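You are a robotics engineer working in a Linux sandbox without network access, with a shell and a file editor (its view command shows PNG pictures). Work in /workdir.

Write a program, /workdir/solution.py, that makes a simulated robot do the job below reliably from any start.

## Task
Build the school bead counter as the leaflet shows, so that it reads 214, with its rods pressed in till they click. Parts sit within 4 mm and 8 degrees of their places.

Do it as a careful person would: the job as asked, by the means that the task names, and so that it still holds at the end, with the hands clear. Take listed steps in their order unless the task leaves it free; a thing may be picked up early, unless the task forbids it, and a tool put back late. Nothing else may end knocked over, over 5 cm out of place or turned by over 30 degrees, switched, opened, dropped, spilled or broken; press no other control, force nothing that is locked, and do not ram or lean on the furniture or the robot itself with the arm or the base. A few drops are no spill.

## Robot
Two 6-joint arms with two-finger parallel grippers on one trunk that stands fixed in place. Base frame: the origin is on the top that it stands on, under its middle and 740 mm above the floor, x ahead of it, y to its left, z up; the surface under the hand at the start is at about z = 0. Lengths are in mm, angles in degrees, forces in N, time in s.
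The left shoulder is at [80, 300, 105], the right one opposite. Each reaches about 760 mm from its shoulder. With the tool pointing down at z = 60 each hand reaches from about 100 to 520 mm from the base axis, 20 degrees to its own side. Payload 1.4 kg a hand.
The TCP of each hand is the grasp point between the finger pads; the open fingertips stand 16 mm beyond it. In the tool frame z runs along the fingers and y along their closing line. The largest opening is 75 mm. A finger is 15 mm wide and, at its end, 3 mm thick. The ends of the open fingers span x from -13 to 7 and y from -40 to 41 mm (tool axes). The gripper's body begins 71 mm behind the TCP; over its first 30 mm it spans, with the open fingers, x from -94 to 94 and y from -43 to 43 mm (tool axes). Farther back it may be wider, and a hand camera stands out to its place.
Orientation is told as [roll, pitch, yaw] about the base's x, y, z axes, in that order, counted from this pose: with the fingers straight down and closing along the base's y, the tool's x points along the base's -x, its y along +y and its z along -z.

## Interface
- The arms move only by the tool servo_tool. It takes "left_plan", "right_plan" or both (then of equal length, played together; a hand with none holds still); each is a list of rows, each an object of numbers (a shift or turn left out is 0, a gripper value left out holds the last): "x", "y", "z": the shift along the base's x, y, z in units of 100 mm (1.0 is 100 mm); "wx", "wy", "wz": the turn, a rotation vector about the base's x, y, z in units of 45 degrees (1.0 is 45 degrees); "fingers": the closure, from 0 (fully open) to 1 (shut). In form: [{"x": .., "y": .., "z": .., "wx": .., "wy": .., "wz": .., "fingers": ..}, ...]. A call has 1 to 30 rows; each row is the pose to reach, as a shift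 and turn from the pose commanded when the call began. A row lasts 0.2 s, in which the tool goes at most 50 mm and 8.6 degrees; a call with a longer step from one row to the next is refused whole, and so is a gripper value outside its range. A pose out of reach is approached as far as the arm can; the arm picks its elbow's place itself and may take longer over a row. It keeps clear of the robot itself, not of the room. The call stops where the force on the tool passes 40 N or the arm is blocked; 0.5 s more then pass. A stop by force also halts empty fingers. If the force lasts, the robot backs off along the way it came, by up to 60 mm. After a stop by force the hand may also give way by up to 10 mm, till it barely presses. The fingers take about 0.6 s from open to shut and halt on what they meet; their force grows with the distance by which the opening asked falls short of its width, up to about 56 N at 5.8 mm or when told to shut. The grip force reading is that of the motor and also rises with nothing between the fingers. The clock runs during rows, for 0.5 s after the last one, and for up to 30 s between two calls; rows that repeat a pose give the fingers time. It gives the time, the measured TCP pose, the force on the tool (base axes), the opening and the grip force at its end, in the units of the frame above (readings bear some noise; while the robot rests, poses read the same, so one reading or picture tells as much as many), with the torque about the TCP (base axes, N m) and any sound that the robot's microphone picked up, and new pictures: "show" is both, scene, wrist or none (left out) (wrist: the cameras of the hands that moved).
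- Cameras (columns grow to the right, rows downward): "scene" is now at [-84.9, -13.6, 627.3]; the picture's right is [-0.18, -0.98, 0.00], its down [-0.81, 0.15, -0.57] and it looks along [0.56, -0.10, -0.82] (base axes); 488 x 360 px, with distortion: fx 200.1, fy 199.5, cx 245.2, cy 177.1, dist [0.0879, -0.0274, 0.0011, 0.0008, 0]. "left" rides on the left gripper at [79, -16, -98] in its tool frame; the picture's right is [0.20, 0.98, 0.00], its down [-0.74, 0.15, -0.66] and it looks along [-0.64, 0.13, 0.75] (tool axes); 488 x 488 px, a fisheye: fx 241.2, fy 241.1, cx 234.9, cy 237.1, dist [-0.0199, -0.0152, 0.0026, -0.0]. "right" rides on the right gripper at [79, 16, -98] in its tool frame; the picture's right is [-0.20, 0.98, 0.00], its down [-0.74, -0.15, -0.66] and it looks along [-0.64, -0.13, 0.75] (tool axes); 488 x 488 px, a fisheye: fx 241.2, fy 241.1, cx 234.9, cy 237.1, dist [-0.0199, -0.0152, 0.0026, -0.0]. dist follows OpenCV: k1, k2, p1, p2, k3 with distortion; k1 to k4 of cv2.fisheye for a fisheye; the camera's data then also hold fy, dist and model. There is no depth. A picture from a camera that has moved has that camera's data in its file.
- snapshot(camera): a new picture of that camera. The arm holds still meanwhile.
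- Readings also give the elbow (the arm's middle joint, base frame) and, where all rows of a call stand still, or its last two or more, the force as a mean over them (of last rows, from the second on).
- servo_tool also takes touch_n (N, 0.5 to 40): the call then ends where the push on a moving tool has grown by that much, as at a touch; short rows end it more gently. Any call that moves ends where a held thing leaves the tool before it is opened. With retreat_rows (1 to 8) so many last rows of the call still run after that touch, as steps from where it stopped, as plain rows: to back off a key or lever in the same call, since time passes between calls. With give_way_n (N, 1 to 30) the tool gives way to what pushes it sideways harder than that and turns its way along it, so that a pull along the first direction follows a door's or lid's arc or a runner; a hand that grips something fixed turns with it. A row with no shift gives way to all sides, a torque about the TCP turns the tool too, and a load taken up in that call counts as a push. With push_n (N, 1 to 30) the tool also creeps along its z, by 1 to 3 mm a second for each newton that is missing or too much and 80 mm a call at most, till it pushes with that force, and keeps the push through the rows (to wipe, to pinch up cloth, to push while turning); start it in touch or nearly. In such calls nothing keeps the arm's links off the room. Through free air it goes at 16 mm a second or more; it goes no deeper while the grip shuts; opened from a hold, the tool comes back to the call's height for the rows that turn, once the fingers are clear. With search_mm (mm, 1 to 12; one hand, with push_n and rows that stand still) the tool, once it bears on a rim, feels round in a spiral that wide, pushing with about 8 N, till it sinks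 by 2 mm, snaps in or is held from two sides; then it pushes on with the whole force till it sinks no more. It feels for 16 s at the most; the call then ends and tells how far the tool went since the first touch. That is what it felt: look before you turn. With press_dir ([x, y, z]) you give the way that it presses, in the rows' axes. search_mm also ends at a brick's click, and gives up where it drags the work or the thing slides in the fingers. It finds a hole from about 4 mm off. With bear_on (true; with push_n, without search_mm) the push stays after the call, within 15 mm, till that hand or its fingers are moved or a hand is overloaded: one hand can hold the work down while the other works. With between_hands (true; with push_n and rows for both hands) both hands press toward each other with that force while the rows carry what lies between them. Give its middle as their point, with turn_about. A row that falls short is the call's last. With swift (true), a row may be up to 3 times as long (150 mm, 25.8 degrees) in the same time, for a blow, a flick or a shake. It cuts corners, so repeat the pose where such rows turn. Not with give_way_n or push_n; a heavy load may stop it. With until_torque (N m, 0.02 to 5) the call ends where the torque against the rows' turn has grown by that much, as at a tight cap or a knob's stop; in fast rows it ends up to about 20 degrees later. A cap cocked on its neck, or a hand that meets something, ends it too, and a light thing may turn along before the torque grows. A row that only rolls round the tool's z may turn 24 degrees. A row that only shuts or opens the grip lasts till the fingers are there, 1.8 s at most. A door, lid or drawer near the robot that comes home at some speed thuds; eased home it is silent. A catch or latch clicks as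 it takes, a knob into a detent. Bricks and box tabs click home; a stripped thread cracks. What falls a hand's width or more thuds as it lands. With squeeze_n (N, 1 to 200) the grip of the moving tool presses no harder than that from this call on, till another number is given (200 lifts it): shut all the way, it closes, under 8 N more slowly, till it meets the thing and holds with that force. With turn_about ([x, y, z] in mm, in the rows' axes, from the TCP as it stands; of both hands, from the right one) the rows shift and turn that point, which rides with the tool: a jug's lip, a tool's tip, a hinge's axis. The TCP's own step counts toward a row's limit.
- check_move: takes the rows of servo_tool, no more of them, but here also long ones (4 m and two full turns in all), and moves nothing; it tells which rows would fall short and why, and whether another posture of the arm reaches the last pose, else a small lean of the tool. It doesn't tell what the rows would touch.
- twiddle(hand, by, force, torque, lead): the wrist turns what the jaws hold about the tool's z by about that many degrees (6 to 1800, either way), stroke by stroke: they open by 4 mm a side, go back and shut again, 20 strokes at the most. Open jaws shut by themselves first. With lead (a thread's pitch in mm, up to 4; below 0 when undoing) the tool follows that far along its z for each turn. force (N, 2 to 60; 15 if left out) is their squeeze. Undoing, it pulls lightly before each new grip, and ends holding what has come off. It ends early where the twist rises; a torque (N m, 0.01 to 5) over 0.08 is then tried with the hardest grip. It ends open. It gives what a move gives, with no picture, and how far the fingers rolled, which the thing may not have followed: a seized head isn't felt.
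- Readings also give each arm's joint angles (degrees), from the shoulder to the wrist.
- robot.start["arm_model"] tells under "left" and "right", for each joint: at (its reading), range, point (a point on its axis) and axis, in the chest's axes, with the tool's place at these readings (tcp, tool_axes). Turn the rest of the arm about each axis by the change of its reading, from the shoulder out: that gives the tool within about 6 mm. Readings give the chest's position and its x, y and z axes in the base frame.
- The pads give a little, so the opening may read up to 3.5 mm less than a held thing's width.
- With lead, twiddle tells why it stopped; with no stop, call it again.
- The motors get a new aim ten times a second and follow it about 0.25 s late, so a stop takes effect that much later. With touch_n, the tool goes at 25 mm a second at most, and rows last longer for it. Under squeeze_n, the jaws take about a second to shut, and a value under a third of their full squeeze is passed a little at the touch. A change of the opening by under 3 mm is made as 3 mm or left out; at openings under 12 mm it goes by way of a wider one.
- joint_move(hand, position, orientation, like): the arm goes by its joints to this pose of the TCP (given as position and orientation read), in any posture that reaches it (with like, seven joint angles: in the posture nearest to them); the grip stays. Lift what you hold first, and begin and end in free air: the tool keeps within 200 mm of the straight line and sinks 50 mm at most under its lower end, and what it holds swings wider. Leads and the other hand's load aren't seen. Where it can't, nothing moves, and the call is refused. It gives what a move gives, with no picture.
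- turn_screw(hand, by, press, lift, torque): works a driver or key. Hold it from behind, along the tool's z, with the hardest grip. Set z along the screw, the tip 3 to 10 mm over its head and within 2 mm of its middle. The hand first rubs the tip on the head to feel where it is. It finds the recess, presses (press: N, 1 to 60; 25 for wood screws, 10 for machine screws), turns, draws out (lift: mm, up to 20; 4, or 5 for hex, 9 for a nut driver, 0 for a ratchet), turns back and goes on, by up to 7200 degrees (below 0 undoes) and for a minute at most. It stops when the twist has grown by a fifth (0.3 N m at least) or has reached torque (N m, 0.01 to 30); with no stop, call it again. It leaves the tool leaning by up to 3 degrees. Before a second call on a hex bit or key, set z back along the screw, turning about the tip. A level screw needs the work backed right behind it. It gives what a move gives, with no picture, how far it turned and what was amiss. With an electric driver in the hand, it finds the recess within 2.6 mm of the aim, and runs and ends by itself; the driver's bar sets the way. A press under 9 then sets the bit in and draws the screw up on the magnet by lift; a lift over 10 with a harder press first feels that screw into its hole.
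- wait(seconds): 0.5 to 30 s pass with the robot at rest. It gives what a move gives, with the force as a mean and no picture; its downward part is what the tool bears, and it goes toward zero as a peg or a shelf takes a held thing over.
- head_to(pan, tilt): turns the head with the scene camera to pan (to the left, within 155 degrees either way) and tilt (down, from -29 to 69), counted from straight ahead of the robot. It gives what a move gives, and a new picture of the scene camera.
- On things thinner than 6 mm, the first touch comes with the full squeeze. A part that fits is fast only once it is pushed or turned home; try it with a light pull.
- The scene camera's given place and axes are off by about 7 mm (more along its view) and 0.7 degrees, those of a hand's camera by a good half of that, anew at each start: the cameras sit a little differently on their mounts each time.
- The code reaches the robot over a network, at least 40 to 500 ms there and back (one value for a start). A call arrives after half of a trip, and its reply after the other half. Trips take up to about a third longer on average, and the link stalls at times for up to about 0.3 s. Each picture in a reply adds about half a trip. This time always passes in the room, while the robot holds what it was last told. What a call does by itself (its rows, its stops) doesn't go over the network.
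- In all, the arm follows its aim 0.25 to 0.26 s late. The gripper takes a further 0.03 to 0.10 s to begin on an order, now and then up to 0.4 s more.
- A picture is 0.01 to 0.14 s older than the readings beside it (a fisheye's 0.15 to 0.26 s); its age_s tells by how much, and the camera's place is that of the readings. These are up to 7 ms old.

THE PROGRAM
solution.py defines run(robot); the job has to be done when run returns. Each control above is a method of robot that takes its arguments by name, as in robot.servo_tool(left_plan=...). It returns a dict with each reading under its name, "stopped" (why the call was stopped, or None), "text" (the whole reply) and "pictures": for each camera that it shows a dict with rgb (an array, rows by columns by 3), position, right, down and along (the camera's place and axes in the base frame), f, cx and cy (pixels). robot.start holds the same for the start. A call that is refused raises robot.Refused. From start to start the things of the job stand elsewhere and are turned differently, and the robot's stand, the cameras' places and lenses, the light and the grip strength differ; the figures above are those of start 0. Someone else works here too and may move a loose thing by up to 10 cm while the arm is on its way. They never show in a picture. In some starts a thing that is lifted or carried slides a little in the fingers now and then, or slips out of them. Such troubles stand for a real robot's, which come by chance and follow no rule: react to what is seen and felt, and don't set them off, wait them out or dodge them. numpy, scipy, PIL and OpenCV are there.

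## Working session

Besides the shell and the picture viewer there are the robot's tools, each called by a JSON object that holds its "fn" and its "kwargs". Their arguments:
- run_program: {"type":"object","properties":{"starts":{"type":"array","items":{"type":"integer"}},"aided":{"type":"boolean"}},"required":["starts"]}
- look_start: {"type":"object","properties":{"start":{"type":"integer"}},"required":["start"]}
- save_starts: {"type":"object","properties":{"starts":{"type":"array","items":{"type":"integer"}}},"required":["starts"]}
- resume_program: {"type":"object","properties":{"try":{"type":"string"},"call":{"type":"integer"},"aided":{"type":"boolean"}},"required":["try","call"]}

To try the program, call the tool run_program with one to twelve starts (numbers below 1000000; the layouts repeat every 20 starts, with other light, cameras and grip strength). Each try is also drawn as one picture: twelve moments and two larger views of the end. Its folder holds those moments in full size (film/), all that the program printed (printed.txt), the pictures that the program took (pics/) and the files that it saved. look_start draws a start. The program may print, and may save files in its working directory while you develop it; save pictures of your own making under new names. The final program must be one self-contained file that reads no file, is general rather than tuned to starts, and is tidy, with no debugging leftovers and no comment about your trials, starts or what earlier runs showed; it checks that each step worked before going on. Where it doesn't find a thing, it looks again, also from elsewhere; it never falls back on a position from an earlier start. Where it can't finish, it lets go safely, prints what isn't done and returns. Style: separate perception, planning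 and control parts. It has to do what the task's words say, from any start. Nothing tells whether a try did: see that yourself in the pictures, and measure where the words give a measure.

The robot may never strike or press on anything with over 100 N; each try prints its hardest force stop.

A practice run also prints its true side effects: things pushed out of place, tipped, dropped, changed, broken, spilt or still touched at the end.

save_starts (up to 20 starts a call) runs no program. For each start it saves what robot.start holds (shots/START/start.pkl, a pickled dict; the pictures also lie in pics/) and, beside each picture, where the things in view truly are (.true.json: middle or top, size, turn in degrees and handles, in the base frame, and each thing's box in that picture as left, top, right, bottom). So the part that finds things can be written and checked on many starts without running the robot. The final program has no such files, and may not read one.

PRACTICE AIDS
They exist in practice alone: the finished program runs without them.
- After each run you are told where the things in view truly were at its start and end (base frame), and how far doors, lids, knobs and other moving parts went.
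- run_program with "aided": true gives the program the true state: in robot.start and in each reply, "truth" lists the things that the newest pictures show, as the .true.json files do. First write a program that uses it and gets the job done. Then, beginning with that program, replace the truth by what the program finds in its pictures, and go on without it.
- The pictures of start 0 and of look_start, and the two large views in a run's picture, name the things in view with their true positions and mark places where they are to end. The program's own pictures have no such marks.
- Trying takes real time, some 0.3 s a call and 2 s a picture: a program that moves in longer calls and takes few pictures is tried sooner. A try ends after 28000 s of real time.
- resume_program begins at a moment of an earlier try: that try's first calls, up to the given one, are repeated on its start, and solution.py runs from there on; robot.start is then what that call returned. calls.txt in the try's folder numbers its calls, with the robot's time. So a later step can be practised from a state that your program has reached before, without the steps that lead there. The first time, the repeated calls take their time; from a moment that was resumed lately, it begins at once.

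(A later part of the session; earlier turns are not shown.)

```bash
cd /workdir && cat src/20_parts.py
```

```text
def straight_edge(start, end, outward, spacing, trim=2.0):
    """Outline samples along a straight edge: rows of point, tangent and outward direction."""
    start, end = np.asarray(start, float), np.asarray(end, float)
    along = unit(end - start)
    count = max(2, int(np.linalg.norm(end - start) / spacing))
    points = np.linspace(start + trim * along, end - trim * along, count)
    return np.stack(np.broadcast_arrays(points, along, np.asarray(outward, float)), axis=1)


def round_edge(centre, radius, count):
    """Outline samples round a level circle."""
    outward = ring(1, 0, count)
    return np.stack([centre + radius * outward, np.cross(EZ, outward), outward], axis=1)


def silhouette(cloud, eye, angles, first=EZ):
    """Outline samples of a convex cloud of points, at these angles from the direction first."""
    sight = unit(cloud.mean(0) - eye)
    across = unit(np.cross(sight, first + 1e-6))
    outward = np.outer(np.cos(np.radians(angles)), np.cross(across, sight)) + np.outer(np.sin(np.radians(angles)), across)
    rays = (cloud - eye) / ((cloud - eye) @ sight)[:, None]
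    return np.stack([cloud[np.argmax(rays @ outward.T, axis=0)], np.cross(sight, outward), outward], axis=1)


def top_edges(half, eye, spacing):
    """Outline samples of a box's top, without the edges whose side is seen as a mere sliver."""
    edges = []
    for out, along in ((EX, EY), (-EX, EY), (EY, EX), (-EY, EX)):
        middle = half * (out + EZ)
        if not -0.003 < 2 * half[2] * (eye - middle) @ out / np.sum((eye - middle) ** 2) < 0.014:
            edges.append(straight_edge(middle - half * along, middle + half * along, out, spacing))
    return edges


class Solid:
    """A box or cylinder at a fixed pose, for tests of clearance and of sight."""

    def __init__(self, pose, half, is_round=False):
        self.pose, self.half, self.is_round = pose, np.asarray(half, float), is_round
        self._inverse = inverse(pose)

    def distance(self, points):
        local = np.abs(apply(self._inverse, points))
        if self.is_round:
            beyond = np.stack([np.hypot(local[..., 0], local[..., 1]), local[..., 2]], -1) - self.half[1:]
        else:
            beyond = local - self.half
        return np.linalg.norm(np.maximum(beyond, 0), axis=-1) + np.minimum(beyond.max(-1), 0)

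    def hides(self, eye, points, margin):
        """Which points lie behind or in this solid, widened sideways by margin, as seen from eye."""
        eye, points = apply(self._inverse, eye), apply(self._inverse, points)
        if self.is_round:
            facing = rotation(EZ * bearing(eye))
            eye, points = eye @ facing, points @ facing
        half, rays = self.half + margin * np.array([1, 1, 0.3]), points - eye + 1e-9
        near, far = (-half - eye) / rays, (half - eye) / rays
        enter, leave = np.minimum(near, far).max(-1), np.maximum(near, far).min(-1)
        return (enter < leave) & (enter < 1) & (leave > 0)


class Part(Body):
    """A body with a shape: a box or an upright cylinder about its own origin.

    known tells that it has had a place, lost that this place is in doubt. swell is how far outside
    the shape its edges show in pictures, and spine is half the line along which it can be gripped.
    """
    name = "part"
    half = np.zeros(3)
    spine = np.zeros(3)
    is_round = False
    colour = None
    least_support = 0.5
    edge_sigma = 0.6
    SWELL_SIGMA = [0.3]

    def __init__(self, belief, parent=None):
        super().__init__(belief, parent=parent)
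        self.swell = belief.add(self.SWELL_SIGMA)
        self.known, self.lost = False, True
        self.hold = None

    def outline(self, eye):
        """Samples of the edges that show from eye, in the part's own frame."""
        raise NotImplementedError

    def solids(self):
        return [Solid(self.pose(), self.half, self.is_round)]

    def covers(self, point, margin=0.0):
        """Whether the point lies under or over the part."""
        return bool(np.all(np.abs(apply(inverse(self.pose()), point))[:2] < self.half[:2] + margin))

    def heading(self):
        return bearing(self.pose()[:3, 0])

    def tilt(self):
        return np.degrees(np.arccos(min(1.0, abs(self.pose()[2, 2]))))


COLUMNS = (("red", 2), ("yellow", 1), ("green", 4))


class Base(Part):
    """The wooden base with its three holes, which are counted along its x.

    sense is positive once its labels have shown that x runs from the hundreds to the units.
    """
    name = "base"
    half = np.array([100.0, 40.0, 15.0])
    least_support = 0.68
    PITCH = 60.0
    HOLE_DEPTH = 20.0

    def __init__(self, belief):
        super().__init__(belief)
        self.rods = [None, None, None]
        self.stacks = [[], [], []]
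        self.sense = 0.0

    def mouth(self, hole):
        """The middle of a hole's mouth in the base's frame."""
        return np.array([(hole - 1) * self.PITCH, 0.0, self.half[2]])

    def hole_of(self, column):
        return column if self.sense > 0 else 2 - column

    def outline(self, eye):
        holes = [round_edge(self.mouth(i) - 1.4 * EZ, 5.4, 12) for i in range(3) if self.rods[i] is None]
        return np.vstack(top_edges(self.half, eye, 5.0) + holes)


class Rod(Part):
    name = "rod"
    half = np.array([5.0, 5.0, 75.0])
    spine = 72 * EZ
    is_round = True
    least_support = 0.45
    HELD_SIGMA = np.array([1.0, 0.3, 2.0, 0.5, 0.7, 0.0])
    _END = np.vstack([ring(4.3, 75.0, 36), ring(5.0, 74.3, 36)])

    def outline(self, eye):
        facing = unit(eye * [1, 1, 0])
        sine = min(0.9, self.half[0] / np.hypot(*eye[:2]))
        edges = []
        for sign in (1, -1):
            out = facing * sine + sign * np.cross(EZ, facing) * np.sqrt(1 - sine ** 2)
            edges.append(straight_edge(5 * out - 74 * EZ, 5 * out + 74 * EZ, out, 3.0))
            edges.append(silhouette(sign * self._END, eye, np.linspace(-45, 45, 7), sign * EZ))
        return np.vstack(edges)


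class Bead(Part):
    half = np.array([17.0, 17.0, 6.5])
    is_round = True
    least_support = 0.45
    edge_sigma = 1.2
    HELD_SIGMA = np.array([1.2, 0.4, 1.5, 0.7, 2.0, 0.0])
    _HULL = np.vstack([ring(13.6 + 3.2 * np.cos(angle), sign * (3.3 + 3.2 * np.sin(angle)), 72)
                       for sign in (1, -1) for angle in np.linspace(0, np.pi / 2, 5)])

    def __init__(self, belief, colour):
        super().__init__(belief)
        self.colour, self.name = colour, colour + " bead"

    def outline(self, eye):
        return silhouette(self._HULL, eye, np.arange(0, 360, 7.5))


class Rail(Part):
    name = "rail"
    half = np.array([82.5, 13.0, 9.0])
    spine = 72 * EX
    colour = "blue"
    HELD_SIGMA = np.array([1.5, 0.4, 1.5, 0.7, 2.0, 0.7])
    ROUNDING = 0.4
    SOCKET_DEPTH = 10.0

    def outline(self, eye):
        edges = []
        faces = [sign * axis for axis in np.eye(3) for sign in (1, -1)]
        for a, b in itertools.combinations(faces, 2):
            if a @ b == 0 and (eye @ a > self.half @ np.abs(a)) != (eye @ b > self.half @ np.abs(b)):
                middle, along = (self.half - self.ROUNDING) * (a + b), self.half * np.cross(a, b)
                edges.append(straight_edge(middle - along, middle + along, unit(a + b), 3.0))
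        return np.vstack(edges)


class Tray(Part):
    """A white tray with a low rim."""
    colour = "white"
    least_support = 0.6
    FLOOR = 4.0

    def __init__(self, belief, name, length, width):
        super().__init__(belief)
        self.name, self.half = name, np.array([length, width, 13.0]) / 2

    def outline(self, eye):
        edges = []
        for out, along in ((EX, EY), (-EX, EY), (EY, EX), (-EY, EX)):
            middle = self.half * (out + EZ)
            if (eye - middle) @ out < 0.2 * eye[2]:
                edges.append(straight_edge(middle - self.half * along, middle + self.half * along, out, 8.0, 14.0))
        return np.vstack(edges)

    def solids(self):
        return [Solid(self.pose() @ frame((self.half - 2.0) * out), self.half * (1 - np.abs(out)) + 2.0 * np.abs(out))
                for out in (EX, -EX, EY, -EY)]


class Holder(Part):
    """The block in the rod tray in which the rods stand."""
    name = "rod holder"
    half = np.array([75.0, 15.0, 13.0])
    least_support = 0.4
    OFF_MIDDLE = 40.0
    PITCH = 55.0
    HOLE_DEPTH = 24.0

    def mouth(self, hole):
        return np.array([(hole - 1) * self.PITCH, 0.0, self.half[2]])

    def outline(self, eye):
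        return np.vstack(top_edges(self.half, eye, 5.0))


class Fingers(Part):
    """The two fingers of a hand, which show where its camera sits relative to them."""
    colour = "dark"
    FRONT = np.array([[5.0, 3.2, 16.0], [5.1, 7.9, -11.0], [5.2, 21.9, -45.0]])
    BACK = np.array([[-6.9, 0.1, 16.0], [-41.3, 1.9, -22.0]])
    SWELL_SIGMA = [0.05]

    def _both(self, points):
        return [(points + EY * self.parent.opening / 2) * [1, sign, 1] for sign in (1, -1)]

    def outline(self, eye):
        edges = []
        for front, back in zip(self._both(self.FRONT), self._both(self.BACK)):
            out = EY * np.sign(front[0, 1])
            edges += [straight_edge(a, b, out, 2.0) for a, b in zip(front, front[1:])]
            edges.append(straight_edge(back[0], back[1], -out, 2.5, 4.0))
            edges.append(straight_edge(front[0] * [1, 0, 1] + back[0] * EY, front[0], EZ, 0.7, 0.6))
        return np.vstack(edges)

    def hulls(self):
        """Convex clouds of points that together cover the gripper, in the tool's frame."""
        levels = [np.array([[x, y, z] for x in (back, 5.5) for y in (0.0, thick)])
                  for z, back, thick in ((16.3, -7.3, 3.3), (-11.0, -32.0, 8.0), (-53.0, -72.0, 25.0), (-66.0, -88.0, 25.0))]
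        pieces = [piece for a, b in zip(levels, levels[1:]) for piece in self._both(np.vstack([a, b]))]
        rack = np.array(list(itertools.product((-92.0, 7.0), (-42.0, 42.0), (-63.0, -92.0))))
        return pieces + [rack, np.array(list(itertools.product((-70.0, -15.0), (-30.0, 30.0), (-85.0, -170.0))))]
```

View /workdir/view/a.png

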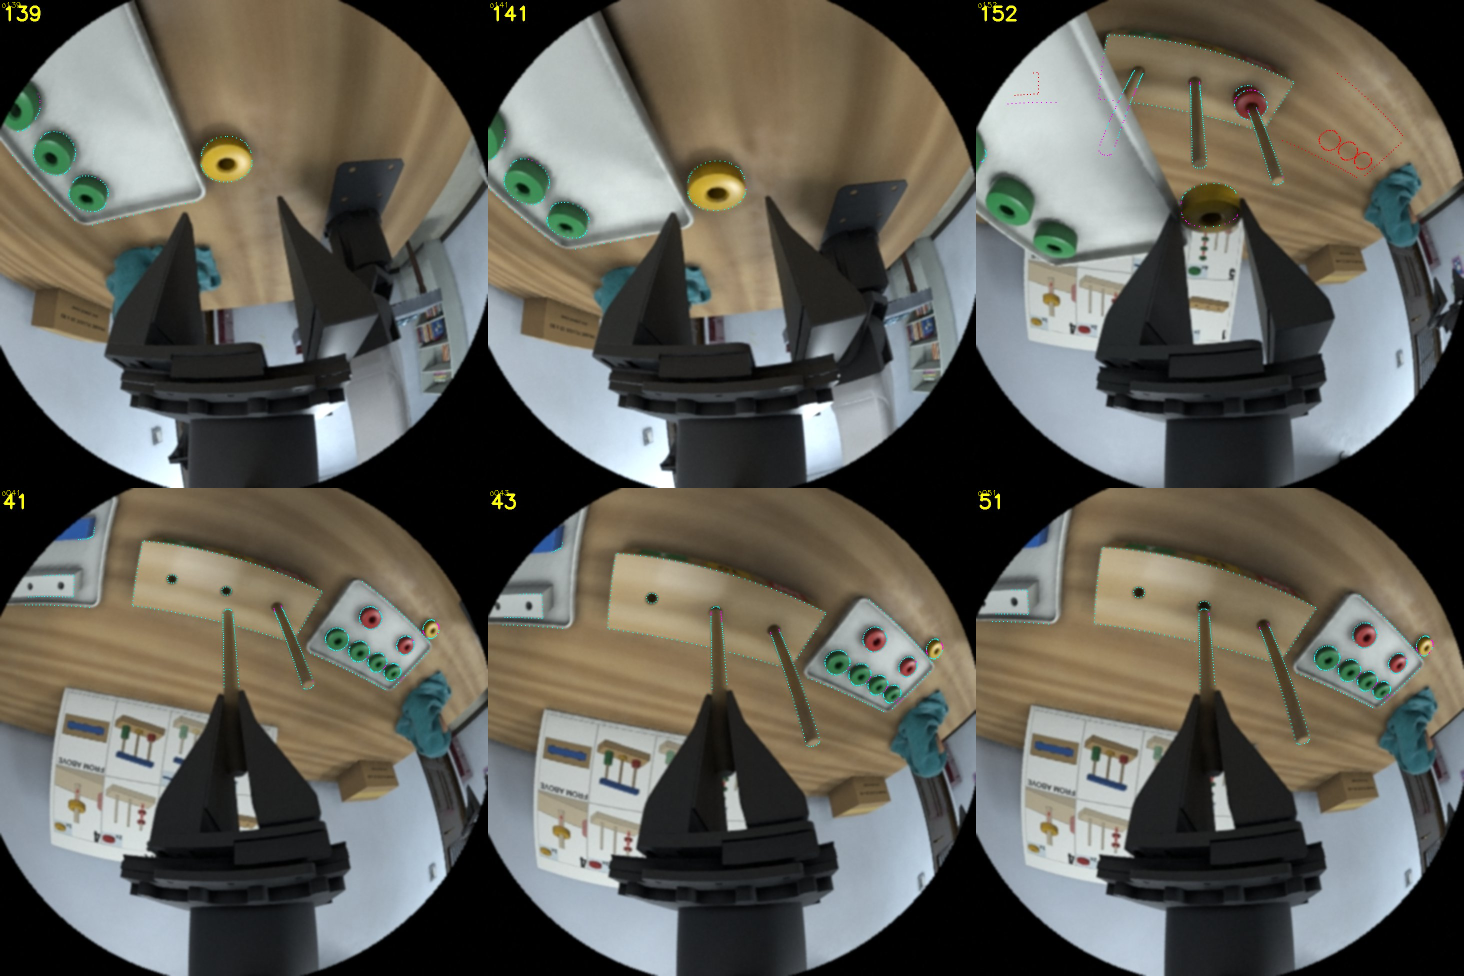

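```bash
cd /workdir && cat src/30_vision.py
```

```text
# ======================================================================================
# Perception
# ======================================================================================

def ramp(values, low, high):
    return np.clip((values - low) / (high - low), 0, 1).astype(np.float32)


def picture_pose(picture):
    left, _, right = np.linalg.svd(np.array([picture["right"], picture["down"], picture["along"]], float).T)
    return frame(picture["position"], left @ right)


class Camera(Body):
    """A camera with the error of its mount, and the colour that the table's wood has in it."""

    def __init__(self, *args):
        super().__init__(*args)
        self.wood = np.array([122.0, 105.0, 79.0])

    def learn_wood(self, rgb):
        pixels = cv2.resize(rgb, None, fx=0.25, fy=0.25, interpolation=cv2.INTER_AREA).reshape(-1, 3) + 1.0
        warm, yellow = np.log(pixels[:, 0] / pixels[:, 1]), np.log(pixels[:, 1] / pixels[:, 2])
        wooden = (warm > 0.05) & (warm < 0.45) & (yellow > 0.15) & (yellow < 0.6) & (pixels[:, 1] > 40)
        if wooden.mean() > 0.08:
            ratios = np.exp([np.median(warm[wooden]), 0.0, -np.median(yellow[wooden])])
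            self.wood = np.median(pixels[wooden, 1]) * ratios


class View:
    """One picture: its lens, its colours relative to the wood, and where the gripper hides it."""

    def __init__(self, picture, camera, fingers=None):
        self.camera, self.fingers = camera, fingers
        self.focal = np.array([picture["f"], picture.get("fy", picture["f"])], float)
        self.centre = np.array([picture["cx"], picture["cy"]], float)
        self.distortion = np.array(picture.get("dist", np.zeros(5)), float)
        self.fisheye = picture.get("model") == "fisheye"
        rgb = np.ascontiguousarray(picture["rgb"])
        camera.learn_wood(rgb)
        self.image = cv2.GaussianBlur((rgb / camera.wood).astype(np.float32), (0, 0), 0.6)
        self.maps = self._colour_maps()
        self.lens = np.ones(rgb.shape[:2], np.float32)
        if self.fisheye:
            rows, columns = np.indices(rgb.shape[:2])
            self.lens = (np.hypot(columns - self.centre[0], rows - self.centre[1]) < 245).astype(np.float32)
        self.open = self.lens * (1 - self._gripper_mask())

    def _colour_maps(self):
        red, green, blue = np.moveaxis(np.log(cv2.GaussianBlur(self.image, (0, 0), 0.5) + 0.04), 2, 0)
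        a, b, light = red - green, green - blue, self.image.mean(2)
        lit = ramp(self.image.max(2), 0.15, 0.3)
        return {
            "red": ramp(a, 0.15, 0.4) * ramp(b - 0.3 * a, 0.1, -0.05) * lit,
            "yellow": ramp(b, 0.2, 0.45) * ramp(np.abs(a), 0.35, 0.2) * lit,
            "green": ramp(a, -0.25, -0.5) * ramp(b, -0.27, -0.12) * lit,
            "blue": ramp(a + b, -0.65, -1.0) * ramp(b, -0.38, -0.55) * lit,
            "white": ramp(np.hypot(a + 0.19, b + 0.3), 0.24, 0.14) * ramp(light, 0.6, 0.9),
            "wood": ramp(np.hypot(a, 0.7 * b), 0.22, 0.14) * lit,
            "cloth": ramp(np.hypot(a + 0.19, b + 0.3), 0.25, 0.35) * ramp(a, -0.15, -0.25) * lit,
            "dark": ramp(light, 1.1, 0.2),
            "light": light,
        }

    def _gripper_mask(self):
        mask = np.zeros(self.lens.shape, np.uint8)
        if self.fingers is not None:
            for cloud in self.fingers.hulls():
                dense = np.vstack([(cloud[:, None] * share + cloud * (1 - share)).reshape(-1, 3) for share in (0.25, 0.5)])
                pixels = self.project(apply(self.fingers.pose(), dense))
                cv2.fillConvexPoly(mask, cv2.convexHull(np.round(pixels).astype(np.int32)), 1)
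        return cv2.dilate(mask, cv2.getStructuringElement(cv2.MORPH_ELLIPSE, (5, 5)))

    def eye(self):
        return self.camera.position()

    def project(self, points):
        x, y, z = np.moveaxis(apply(inverse(self.camera.pose()), points), -1, 0)
        k = self.distortion
        if self.fisheye:
            radius = np.hypot(x, y) + 1e-9
            angle = np.minimum(np.arctan2(radius, z), 1.5)
            scale = angle * np.polyval([k[3], k[2], k[1], k[0], 1], angle ** 2) / radius
            return np.stack([x * scale, y * scale], -1) * self.focal + self.centre
        x, y = x / np.maximum(z, 1), y / np.maximum(z, 1)
        square = x * x + y * y
        scale = np.polyval([k[4], k[1], k[0], 1], np.minimum(square, 3.0))
        return np.stack([x * scale + 2 * k[2] * x * y + k[3] * (square + 2 * x * x),
                         y * scale + k[2] * (square + 2 * y * y) + 2 * k[3] * x * y], -1) * self.focal + self.centre

    def slopes(self, points):
        """How the pixels of points (n x 3) change with the points: n x 2 x 3."""
        pixels = self.project(points[:, None] + np.vstack([np.zeros(3), 0.1 * np.eye(3)]))
        return np.swapaxes(pixels[:, 1:] - pixels[:, :1], 1, 2) / 0.1

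    @staticmethod
    def sample(image, pixels, mode=cv2.INTER_LINEAR):
        pixels = np.atleast_2d(pixels).astype(np.float32)
        grid = pixels.reshape(len(pixels), -1, 2)
        return cv2.remap(image, grid[..., 0], grid[..., 1], mode).reshape(pixels.shape[:-1] + image.shape[2:])

    def shows(self, points, solids, margin=1.5):
        """Which points are in the picture and hidden neither by the gripper nor by one of the solids."""
        shown, eye = self.sample(self.open, self.project(points)) > 0.99, self.eye()
        for solid in solids:
            shown &= ~solid.hides(eye, points, margin)
        return shown


class Plan:
    """A view redrawn from above, as if everything lay at one height."""

    def __init__(self, view, low, high, z, step):
        self.view, self.step = view, step
        xs, ys = (np.arange(a, b, step) for a, b in zip(low[:2], high[:2]))
        self.points = np.stack(np.broadcast_arrays(xs[:, None], ys[None, :], float(z)), -1)
        self._pixels = view.project(self.points)
        self.open = view.sample(view.open, self._pixels)

    def of(self, name):
        return self.view.sample(self.view.maps[name], self._pixels)

    def image(self):
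        return self.view.sample(self.view.image, self._pixels)

    def ring_mean(self, values, inner, outer):
        """The mean of the visible values between two radii round each point; unseen ones count a little, as 0."""
        reach = np.arange(-np.ceil(outer / self.step), np.ceil(outer / self.step) + 1) * self.step
        radii = np.hypot(reach[:, None], reach)
        kernel = ((radii >= inner) & (radii <= outer)).astype(np.float32)
        seen = cv2.filter2D(0.25 + 0.75 * self.open, -1, kernel, borderType=cv2.BORDER_REPLICATE)
        return cv2.filter2D(values * self.open, -1, kernel, borderType=cv2.BORDER_REPLICATE) / seen

    def peaks(self, score, least, apart):
        """The points at which the score peaks, best first."""
        score, found = score.copy(), []
        while score.max() > least and len(found) < 30:
            point = self.points[np.unravel_index(score.argmax(), score.shape)]
            found.append(point)
            score[np.linalg.norm(self.points - point, axis=-1) < apart] = -1
        return found


WORK_LOW, WORK_HIGH = np.array([40.0, -600.0]), np.array([450.0, 450.0])


def find_beads(view, colour, low=WORK_LOW, high=WORK_HIGH, hidden=()):
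    """The places of the beads of one colour that lie on the table or in a tray."""
    plan = Plan(view, low, high, 9.0, 1.5)
    member = plan.of(colour)
    for solid in hidden:
        member = member * ~solid.hides(view.eye(), plan.points, 2.0)
    score = plan.ring_mean(member, 7.5, 15.5) - 1.2 * plan.ring_mean(member, 21, 27)
    return plan.peaks(score - 0.25 * plan.ring_mean(member, 0, 3), 0.3, 29)


def find_holes(view, around):
    """The places of dark holes in wood near a point at the height of the base's top."""
    plan = Plan(view, around - 130, around + 130, 2 * Base.half[2] - 1.4, 1.0)
    light = plan.of("light")
    score = 1 - plan.ring_mean(light, 0, 4) / (plan.ring_mean(light, 8, 12) + 1e-3)
    return plan.peaks(score * (plan.ring_mean(plan.of("wood"), 9, 16) > 0.8) * plan.open, 0.3, 20)


def find_rectangles(view, half, z, colour, low=WORK_LOW, high=WORK_HIGH, step=2.5):
    """Rectangles at height z with sharp sides and this colour, as (score, position, heading), best first."""
    middle = np.append((low[:2] + high[:2]) / 2, z)
    radius = np.linalg.norm(high[:2] - low[:2]) / 2 + np.hypot(*half[:2])
    plan = Plan(view, middle - radius, middle + radius, z, step)
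    member = plan.of(colour)
    if colour == "wood":
        light = cv2.GaussianBlur(plan.of("light"), (0, 0), 1.0)
        member = member * ramp(light / (cv2.GaussianBlur(light, (0, 0), 70 / step) + 1e-3), 0.95, 1.3)
    layers = np.dstack([np.log(plan.image() + 0.1), member])
    seen = cv2.erode(plan.open, np.ones((3, 3)))
    size, pivot = len(seen), (radius / step, radius / step)
    long, wide = (int(round(h / step)) for h in half[:2])
    found = []
    for heading in np.arange(0, 180, 3.0):
        warp = cv2.getRotationMatrix2D(pivot, heading, 1.0)
        warp = cv2.invertAffineTransform(warp)
        turned, visible = cv2.warpAffine(layers, warp, (size, size)), cv2.warpAffine(seen, warp, (size, size))
        sides = []
        for axis, offset, box in ((0, long, (2 * wide - 1, 1)), (1, wide, (1, 2 * long - 1))):
            change = (np.roll(turned[..., :3], 1, axis) - np.roll(turned[..., :3], -1, axis)) * visible[..., None]
            sharp = cv2.blur(np.minimum(np.abs(cv2.blur(change, tuple(min(n, 5) for n in box))).max(2), 0.25), box) / 0.25
            sides += [np.roll(sharp, sign * offset, axis) for sign in (1, -1)]
        inner, outer = (2 * wide - 1, 2 * long - 1), (2 * wide + 9, 2 * long + 9)
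        inside, around = (cv2.boxFilter(turned[..., 3] * visible, -1, box, normalize=False) for box in (inner, outer))
        contrast = inside / np.prod(inner) - (around - inside) / (np.prod(outer) - np.prod(inner))
        score = 0.5 * contrast + 0.35 * np.mean(sides, 0) + 0.15 * np.min(sides, 0)
        for _ in range(3):
            row, column = np.unravel_index(score.argmax(), score.shape)
            position = middle + rotation(EZ * heading) @ [row * step - radius, column * step - radius, 0]
            if np.all(position[:2] > low[:2]) and np.all(position[:2] < high[:2]):
                found.append((score[row, column], position, heading))
            score[max(0, row - long):row + long, max(0, column - wide):column + wide] = -1
    distinct = []
    for candidate in sorted(found, key=lambda c: -c[0]):
        if all(np.linalg.norm(candidate[1] - other[1]) > half[1] for other in distinct):
            distinct.append(candidate)
    return distinct


def pixel_jacobian(view, body, points):
    """How the pixels of points that ride with a body change with the belief: n x 2 x size."""
    slopes = view.slopes(points)
    return np.concatenate([slopes, np.cross(points[:, None], slopes)], 2) @ (body.twists() - view.camera.twists())


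def match_marks(view, marks, spots):
    """Brings a roughly known camera into line with known points.

    marks are (kind, body, point in the body's frame) and spots are (kind, pixel); the largest set of
    pairs that fits the belief is used. Returns the number of pairs.
    """
    belief = view.camera.belief

    def predict():
        points = [apply(body.pose(), point)[None] for _, body, point in marks]
        jacobian = np.concatenate([pixel_jacobian(view, mark[1], point) for mark, point in zip(marks, points)])
        return view.project(np.vstack(points)), jacobian

    pixels, jacobian = predict()
    flat = jacobian.reshape(-1, len(belief.mean))
    spread = flat @ belief.cov @ flat.T + 2.0 ** 2 * np.eye(len(flat))
    pairs = [(i, j) for i, mark in enumerate(marks) for j, spot in enumerate(spots) if mark[0] == spot[0]]

    def surprise(chosen):
        rows = np.ravel([(2 * i, 2 * i + 1) for i, _ in chosen])
        miss = np.ravel([spots[j][1] - pixels[i] for i, j in chosen])
        return miss @ np.linalg.solve(spread[np.ix_(rows, rows)], miss)

    pairs = [pair for pair in pairs if surprise([pair]) < 25]
    best, best_score = [], 0.0
    for seed in itertools.combinations(pairs, 2):
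        chosen = list(seed)
        if seed[0][0] == seed[1][0] or seed[0][1] == seed[1][1] or surprise(chosen) > 30:
            continue
        while True:
            free = [(surprise(chosen + [(i, j)]), (i, j)) for i, j in pairs if all(i != a and j != b for a, b in chosen)]
            if not free or min(free)[0] > surprise(chosen) + 12:
                break
            chosen.append(min(free)[1])
        if 15 * len(chosen) - surprise(chosen) > best_score:
            best, best_score = chosen, 15 * len(chosen) - surprise(chosen)
    if len(best) >= 3:
        prior, rows = belief.save(), [i for i, _ in best]
        for _ in range(4):
            pixels, jacobian = predict()
            miss = (np.array([spots[j][1] for _, j in best]) - pixels[rows]).ravel()
            belief.correct(prior, jacobian[rows].reshape(len(miss), -1), miss, 1 / (2.5 ** 2 + miss ** 2))
    return len(best)


class Outline:
    """The visible outline of a part in a view, with the picture's edges across each of its samples."""
    STEP = 0.5

    def __init__(self, view, part, solids, alike=()):
        """solids may hide the part; against those in alike, which have its colour, it has no edge."""
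        self.view, self.part = view, part
        pose, eye = part.pose(), view.eye()
        samples = part.outline(apply(inverse(pose), eye))
        if part is not view.fingers:
            points = apply(pose, samples[:, 0])
            shown = view.shows(points, solids)
            for solid in alike:
                shown &= ~solid.hides(eye, eye + 3 * (points - eye), 1.0)
            samples = samples[shown]
        self.local, self.outward = samples[:, 0], samples[:, 2]
        if len(self.local):
            slopes = view.slopes(self.points())
            along = unit(np.einsum("nij,nj->ni", slopes, samples[:, 1] @ pose[:3, :3].T))
            outward = np.einsum("nij,nj->ni", slopes, self.outward @ pose[:3, :3].T)
            self.along, self.normals = along, unit(outward - along * np.sum(outward * along, 1, keepdims=True))
            self.scale = np.sum(outward * self.normals, 1)
            self.start = view.project(self.points())
            self.open = view.lens if part is view.fingers else view.open

    def points(self):
        return apply(self.part.pose(), self.local + self.part.belief.mean[self.part.swell] * self.outward)

    def offsets(self):
        """How far each sample has moved outward since the outline was taken."""
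        return np.sum((self.view.project(self.points()) - self.start) * self.normals, 1)

    def jacobian(self):
        jacobian = np.einsum("ni,nij->nj", self.normals, pixel_jacobian(self.view, self.part, self.points()))
        jacobian[:, self.part.swell[0]] = self.scale
        return jacobian

    def support(self, on_edge):
        """The share of samples that lie on edges; a whole side of a box without any counts against it."""
        shares = [np.mean(on_edge)]
        if not self.part.is_round:
            sides = [self.outward @ out > 0.6 for out in (EX, -EX, EY, -EY)]
            shares += [0.3 + 1.5 * np.mean(on_edge[side]) for side in sides if side.sum() >= 8]
        return min(shares)

    def scan(self, reach):
        """Offsets along the normals, and at each how strong an edge is there and how well it suits the part."""
        offsets = np.arange(-reach - 2.5, reach + 2.6, self.STEP)
        pixels = self.start[:, None] + offsets[:, None] * self.normals[:, None]
        colours = np.mean([self.view.sample(self.view.image, pixels + side * self.along[:, None], cv2.INTER_CUBIC)
                           for side in (-1.3, 0.0, 1.3)], 0)
        strength = np.linalg.norm(colours[:, 6:-4] - colours[:, 4:-6], axis=2)
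        merit = np.sqrt(ramp(strength / (colours[:, 5:-5].mean(2) + 0.3), 0.012, 0.16))
        if self.part.colour:
            member = self.view.sample(self.view.maps[self.part.colour], pixels)
            merit *= ramp(member[:, :-10] - member[:, 10:], 0.05, 0.35)
        merit *= self.view.sample(self.open, pixels[:, 5:-5]) > 0.99
        return offsets[5:-5], strength, merit

    def edges(self, reach):
        """The sub-pixel offset and the merit of every edge along each normal (merit 0 where there is none)."""
        offsets, strength, merit = self.scan(reach)
        before, here, after = strength[:, :-2], strength[:, 1:-1], strength[:, 2:]
        fraction = 0.5 * (before - after) / np.minimum(before - 2 * here + after, -1e-9)
        strongest = ndimage.maximum_filter1d(strength, 9, axis=1)[:, 1:-1]
        peak = (here >= before) & (here > after) & (here > 0.6 * strongest)
        return offsets[1:-1] + self.STEP * np.clip(fraction, -0.5, 0.5), merit[:, 1:-1] * peak


def likeliest_offsets(outline, modes):
    """Searches the part's uncertain ways (modes: samples x ways, in pixels a sigma) for the best lie on edges."""
    reach = float(np.clip(np.ceil(3 * np.linalg.norm(modes, axis=1).max()), 3, 45))
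    places, merit = outline.edges(reach)
    generator, rows = np.random.default_rng(0), np.arange(len(modes))
    tries = generator.normal(size=(1500, modes.shape[1])) * 1.2
    tries[0] = 0
    for width in (max(1.0, reach / 12), max(0.9, reach / 24), 0.8, 0.7):
        soft = ndimage.gaussian_filter1d(merit, width / outline.STEP, axis=1) * (width / outline.STEP * 2.5)
        index = np.round((tries @ modes.T + reach) / outline.STEP).astype(int) - 1
        score = np.minimum(soft, 1)[rows, np.clip(index, 0, places.shape[1] - 1)].sum(1) - 0.6 * np.sum(tries ** 2, 1)
        elite = tries[np.argsort(-score)[:25]]
        jitter = np.minimum(0.6, width / np.sqrt(np.mean(modes ** 2, 0)))
        tries = np.vstack([elite, np.repeat(elite, 30, 0) + generator.normal(size=(750, modes.shape[1])) * jitter])
    return modes @ elite[0]


def fit_part(view, part, solids, alike=()):
    """Fits a part's outline to a view and updates the belief.

    Returns the outline's support, or None where too little of it shows; the belief changes only
    where the support is enough.
    """
    belief = part.belief
    outline = Outline(view, part, solids, alike)
    if len(outline.local) < 14:
        return None
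    before = belief.save()
    belief.fade(part.swell, 0.7, part.SWELL_SIGMA)
    prior, jacobian = belief.save(), outline.jacobian()
    values, vectors = np.linalg.eigh(jacobian @ belief.cov @ jacobian.T)
    if values[-1] > len(values) * 0.8 ** 2:
        modes = (vectors * np.sqrt(np.maximum(values, 1e-9)))[:, -6:]
        belief.correct(prior, jacobian, likeliest_offsets(outline, modes), np.full(len(modes), 0.5))
    for width in (2.0, 1.2, 0.8):
        outline = Outline(view, part, solids, alike)
        if len(outline.local) < 10:
            belief.restore(before)
            return None
        places, merit = outline.edges(5.0)
        rows = np.arange(len(places))
        for _ in range(3):
            miss = places - outline.offsets()[:, None]
            best = np.argmax(merit * np.exp(-0.5 * (miss / (1.5 * width)) ** 2), 1)
            miss, found = miss[rows, best], merit[rows, best]
            belief.correct(prior, outline.jacobian(), miss, found / (1 + (miss / width) ** 2) ** 2 / part.edge_sigma ** 2)
    support = outline.support((np.abs(miss) < np.maximum(1.0, 0.6 * outline.scale)) & (found > 0.25))
    if support < part.least_support:
        belief.restore(before)
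    return support


def pin(view, part, points):
    """Ties a roughly placed part to the pixels at which these points of it now show."""
    points = apply(part.pose(), points)
    jacobian = pixel_jacobian(view, part, points).reshape(2 * len(points), -1)
    blur = np.maximum(1.0, 2.0 * np.linalg.norm(view.slopes(points), axis=2).ravel())
    part.belief.correct(part.belief.save(), jacobian, np.zeros(len(jacobian)), 1 / blur ** 2)


def read_labels(view, base, solids):
    """Evidence that the base's x runs from the red label to the green one (above 0) or the other way.

    The labels are on one long side, with the red one on the left of whoever faces them.
    """
    side = np.sign(apply(inverse(base.pose()), view.eye())[1])
    patch = np.array([[x, side * base.half[1], z] for x in np.linspace(-17, 17, 11) for z in (-6.0, -2.0, 2.0, 6.0)])
    redness = []
    for x in (-base.PITCH, base.PITCH):
        points = apply(base.pose(), patch + x * EX)
        across = view.slopes(points[:1])[0] @ base.pose()[:3, ::2]
        height = 2 * base.half[2] * abs(np.linalg.det(across)) / np.linalg.norm(across[:, 0])
        points = points[view.shows(points, solids)]
        if len(points) < len(patch) / 2 or height < 6:
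            return 0.0
        colours = np.log(view.sample(view.image, view.project(points)) + 0.03)
        redness.append(np.median(colours[:, 0] - colours[:, 1]))
    contrast = redness[0] - redness[1]
    if abs(contrast) > 0.5 and np.sign(contrast) == -side:
        return -3.0 * side
    return side if abs(contrast) < 0.15 else 0.0


def find_heaps(view):
    """Cylinders that cover the heaps of cloth on the table."""
    plan = Plan(view, WORK_LOW - [0, 200], WORK_HIGH + [50, 150], 30.0, 5.0)
    cloth = (plan.of("cloth") > 0.5).astype(np.uint8)
    cloth = cv2.morphologyEx(cloth, cv2.MORPH_OPEN, cv2.getStructuringElement(cv2.MORPH_ELLIPSE, (13, 13)))
    depth = cv2.distanceTransform(cloth, cv2.DIST_L2, 3) * plan.step
    heaps = []
    for point in plan.peaks(depth, 24, 40):
        radius = depth[np.all(plan.points == point, -1)][0]
        heaps.append(Solid(frame(point * [1, 1, 0]), [0.7 * radius, 0.7 * radius, min(125.0, 2.5 * radius)], True))
    return heaps
```

```bash
cd /workdir && cat src/35_scene.py
```

```text
class Scene:
    """Keeps track of the parts: fits them anew in each view, and searches for those that aren't in their place."""
    DRIFT = np.array([0.3, 0.3, 0.0, 0.0, 0.0, 0.15])
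    NUDGE = np.array([6.0, 6.0, 0.0, 0.0, 0.0, 3.0])
    ANYWHERE = np.array([40.0, 40.0, 0.0, 0.0, 0.0, 8.0])
    SIGHT = 480.0

    def __init__(self, belief):
        self.belief = belief
        self.base, self.rail, self.holder = Base(belief), Rail(belief), Holder(belief)
        self.bead_tray, self.rod_tray = Tray(belief, "bead tray", 215, 130), Tray(belief, "rod tray", 210, 155)
        self.rods = [Rod(belief) for _ in range(3)]
        self.beads = [Bead(belief, colour) for colour, count in COLUMNS for _ in range(count)]
        self.parts = [self.base, self.bead_tray, self.rod_tray, self.holder, self.rail] + self.rods + self.beads
        self.heaps = []

    # ---- What is known

    def obstacles(self, *left_out):
        """The solids of all that stands on the table."""
        standing = [part for part in self.parts if part.known and not isinstance(part.parent, Arm)]
        return self.heaps + [solid for part in standing if part not in left_out for solid in part.solids()]

    def _screens(self, part):
        return [solid for other in self.parts if other is not part and not other.lost for solid in other.solids()]

    def floor(self, point):
        """The height at which a small thing rests at this point."""
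        for part, height in ((self.base, 2 * Base.half[2]), (self.bead_tray, Tray.FLOOR), (self.rod_tray, Tray.FLOOR)):
            if part.known and part.covers(point):
                return height
        return 0.0

    def loose_beads(self, colour):
        return [bead for bead in self.beads if bead.colour == colour and bead.parent is not self.base]

    # ---- What the hands have done

    def grasped(self, arm, part):
        """The arm has shut its fingers on the part, which lines the part up with the pads."""
        local = inverse(arm.pose()) @ part.pose()
        point = np.clip(inverse(local)[:3, 3], -part.spine, part.spine)
        up = unit(local[:3, 2] * [1, 0, 1])
        across = EY if part.is_round else EY * np.sign(local[1, 1])
        axes = np.column_stack([np.cross(across, up), across, up])
        part.hold = frame(apply(local, point) * [1, 0, 1] - axes @ point, axes)
        part.place(part.hold, part.HELD_SIGMA, arm, point)
        arm.load = part

    def touched(self, part, excess):
        """A held part met its seat this much later than expected: it sits that much higher in the fingers."""
        part.hold = part.local_pose() @ frame(excess * EZ)
        part.place(part.hold, part.HELD_SIGMA, part.parent, part.pivot)

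    def released(self, arm, pose, sigma, parent=None, pivot=(0, 0, 0)):
        part, arm.load = arm.load, None
        part.place(pose, sigma, parent, pivot)
        part.lost = False

    def slipped_out(self, arm):
        part, position = arm.load, arm.load.position()
        self.released(arm, flat_frame([*position[:2], part.half.min()], part.heading()), self.NUDGE)
        part.lost = True

    # ---- Pictures of the head's camera

    def overview(self, view):
        """Takes rough places for the lost parts from a view of the whole table."""
        self._search_beads(view, WORK_LOW, WORK_HIGH)
        for part in (self.base, self.bead_tray, self.rod_tray, self.rail):
            if part.lost and part.parent is None:
                self._search(view, part, WORK_LOW, WORK_HIGH)

    def first_overview(self, view):
        """Finds the base, the beads with their tray, and the heaps of cloth."""
        self.heaps = find_heaps(view)
        self._search(view, self.base, WORK_LOW, WORK_HIGH)
        spots = [point for colour, count in COLUMNS for point in find_beads(view, colour)[:count]]
        if spots:
            self._search(view, self.bead_tray, *self._region(np.median(spots, 0)))
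        self._search_beads(view, WORK_LOW, WORK_HIGH)

    # ---- Pictures of the hands' cameras

    def calibrate(self, view):
        """Lines up a hand's camera with the holes and beads; returns whether enough of them matched."""
        marks = [(bead.colour, bead, np.zeros(3)) for bead in self.beads if not bead.lost]
        spots = [(colour, view.project(point)) for colour, _ in COLUMNS for point in find_beads(view, colour)]
        if not self.base.lost:
            marks += [("hole", self.base, self.base.mouth(hole) - 1.4 * EZ) for hole in range(3)]
            spots += [("hole", view.project(point)) for point in find_holes(view, self.base.position())]
        return len(marks) > 2 and match_marks(view, marks, spots) > 2

    def observe(self, view, wanted=(), around=None):
        """Fits the parts in sight and searches for lost ones, around a point or their last place.

        Returns the parts that the view confirms.
        """
        confirmed = []
        for part in self.parts:
            in_sight = part.known and (part in wanted or np.linalg.norm(part.position() - view.eye()) < self.SIGHT)
            found = self._track(view, part) if in_sight else None
            if found is not None:
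                part.lost = not found
            sought = part in wanted or (found is False and part in (self.base, self.rod_tray, self.bead_tray))
            if part.lost and sought and part.parent is None and not isinstance(part, Bead):
                found = self._search(view, part, *self._region(part.position() if around is None else around))
            if found:
                confirmed.append(part)
                if part is self.rod_tray and not self.holder.known:
                    self._find_holder(view)
        confirmed += self._search_beads(view, *self._region(view.eye(), self.SIGHT))
        if self.base in confirmed and not any(self.base.stacks):
            self.base.sense = np.clip(self.base.sense + read_labels(view, self.base, self._screens(self.base)), -9, 9)
        return confirmed

    def _fit(self, view, part):
        """Whether the part's outline lies on edges in the view; None where too little of it shows."""
        alike = [solid for other in self.beads if other is not part and other.colour == part.colour and not other.lost
                 for solid in other.solids()]
        support = fit_part(view, part, self._screens(part), alike)
        return None if support is None else bool(support >= part.least_support)

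    def _track(self, view, part):
        if isinstance(part.parent, Arm):
            return self._track_held(view, part)
        if part.parent is not None:
            return self._fit(view, part)
        arm = view.camera.parent
        for sigma, slack in ((self.DRIFT, 0.0), (self.NUDGE, 3.0)):
            saved = self.belief.save()
            part.loosen(sigma)
            self.belief.loosen(arm.slack, slack * arm.SLACK_SIGMA)
            found = self._fit(view, part)
            if found:
                return True
            self.belief.restore(saved)
            if found is None:
                return None
        return False

    def _track_held(self, view, part):
        """Fits a held part as it was gripped, or else as having slid and turned between the pads."""
        for sigma in (part.HELD_SIGMA, part.HELD_SIGMA + [3.0, 0.0, 5.0, 0.0, 6.0, 0.0]):
            part.place(part.hold, sigma, part.parent, part.pivot)
            if self._fit(view, part):
                return True
        part.place(part.hold, part.HELD_SIGMA, part.parent, part.pivot)
        return False

    # ---- Searching

    @staticmethod
    def _region(middle, reach=140.0):
        return np.clip(middle[:2] - reach, WORK_LOW, WORK_HIGH - 50), np.clip(middle[:2] + reach, WORK_LOW + 50, WORK_HIGH)

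    def _adopt(self, view, part, point, heading):
        """Tries a place for a part whose middle shows at point; a hand's camera has to confirm it."""
        saved, earlier = self.belief.save(), (part.origin, part.parent, part.pivot)
        height = part.half[2] + (self.floor(point) if isinstance(part, (Bead, Rail)) else 0.0)
        sighted = height if part.is_round else height + part.half[2]
        point = view.eye() + (point - view.eye()) * (sighted - view.eye()[2]) / (point[2] - view.eye()[2])
        part.place(flat_frame([*point[:2], height], heading), self.ANYWHERE)
        pin(view, part, [np.zeros(3)] if part.is_round else [part.half * [sign, 0, 1] for sign in (1, -1)])
        if view.fingers is None or self._fit(view, part):
            part.known, part.lost = True, False
            return True
        self.belief.restore(saved)
        part.origin, part.parent, part.pivot = earlier
        return False

    def _search(self, view, part, low, high):
        """Searches a region for the base, a tray or the rail."""
        if part.is_round:
            return False
        others = [other for other in (self.base, self.bead_tray, self.rod_tray) if other is not part and not other.lost]
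        top = 2 * part.half[2] + (Tray.FLOOR if part is self.rail else 0.0)
        for score, point, heading in find_rectangles(view, part.half, top, part.colour or "wood", low, high, 3.0)[:3]:
            if part.known and abs(wrap(heading - part.heading())) > 90:
                heading += 180
            taken = part is not self.rail and any(other.covers(point, 30) for other in others)
            if score > 0.25 and not taken and self._adopt(view, part, point, heading):
                return True
        return False

    def _search_beads(self, view, low, high):
        """Gives each lost bead a place of its colour that no other bead has; returns those beads."""
        found = []
        for colour, _ in COLUMNS:
            lost = [bead for bead in self.loose_beads(colour) if bead.lost and bead.parent is None]
            taken = [solid for part in self.beads + [self.base] if not part.lost for solid in part.solids()]
            for point in find_beads(view, colour, low, high, taken) if lost else []:
                bead = min(lost, key=lambda bead: np.linalg.norm(bead.position() - point), default=None)
                if bead and self._adopt(view, bead, point, 0.0):
                    lost.remove(bead)
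                    found.append(bead)
        return found

    def _find_holder(self, view):
        """Finds on which side of their tray the rods stand."""
        def place(side):
            self.holder.place(frame([0, side * Holder.OFF_MIDDLE, Tray.FLOOR + Holder.half[2] - self.rod_tray.half[2]]),
                              [1.0, 1.0, 0.3, 0.0, 0.0, 0.5], self.rod_tray)
            for hole, rod in enumerate(self.rods):
                rod.place(frame(self.holder.mouth(hole) + (Rod.half[2] - Holder.HOLE_DEPTH) * EZ),
                          [0.4, 0.4, 0.3, 0.8, 0.8, 0.0], self.holder, -Rod.half * EZ)

        saved, counts = self.belief.save(), {}
        for side in (1, -1):
            place(side)
            counts[side] = sum(bool(self._fit(view, part)) for part in [self.holder] + self.rods)
            self.belief.restore(saved)
        side = max(counts, key=counts.get)
        if counts[side] >= counts[-side] + 2:
            place(side)
            for part in [self.holder] + self.rods:
                part.known, part.lost = True, False
```

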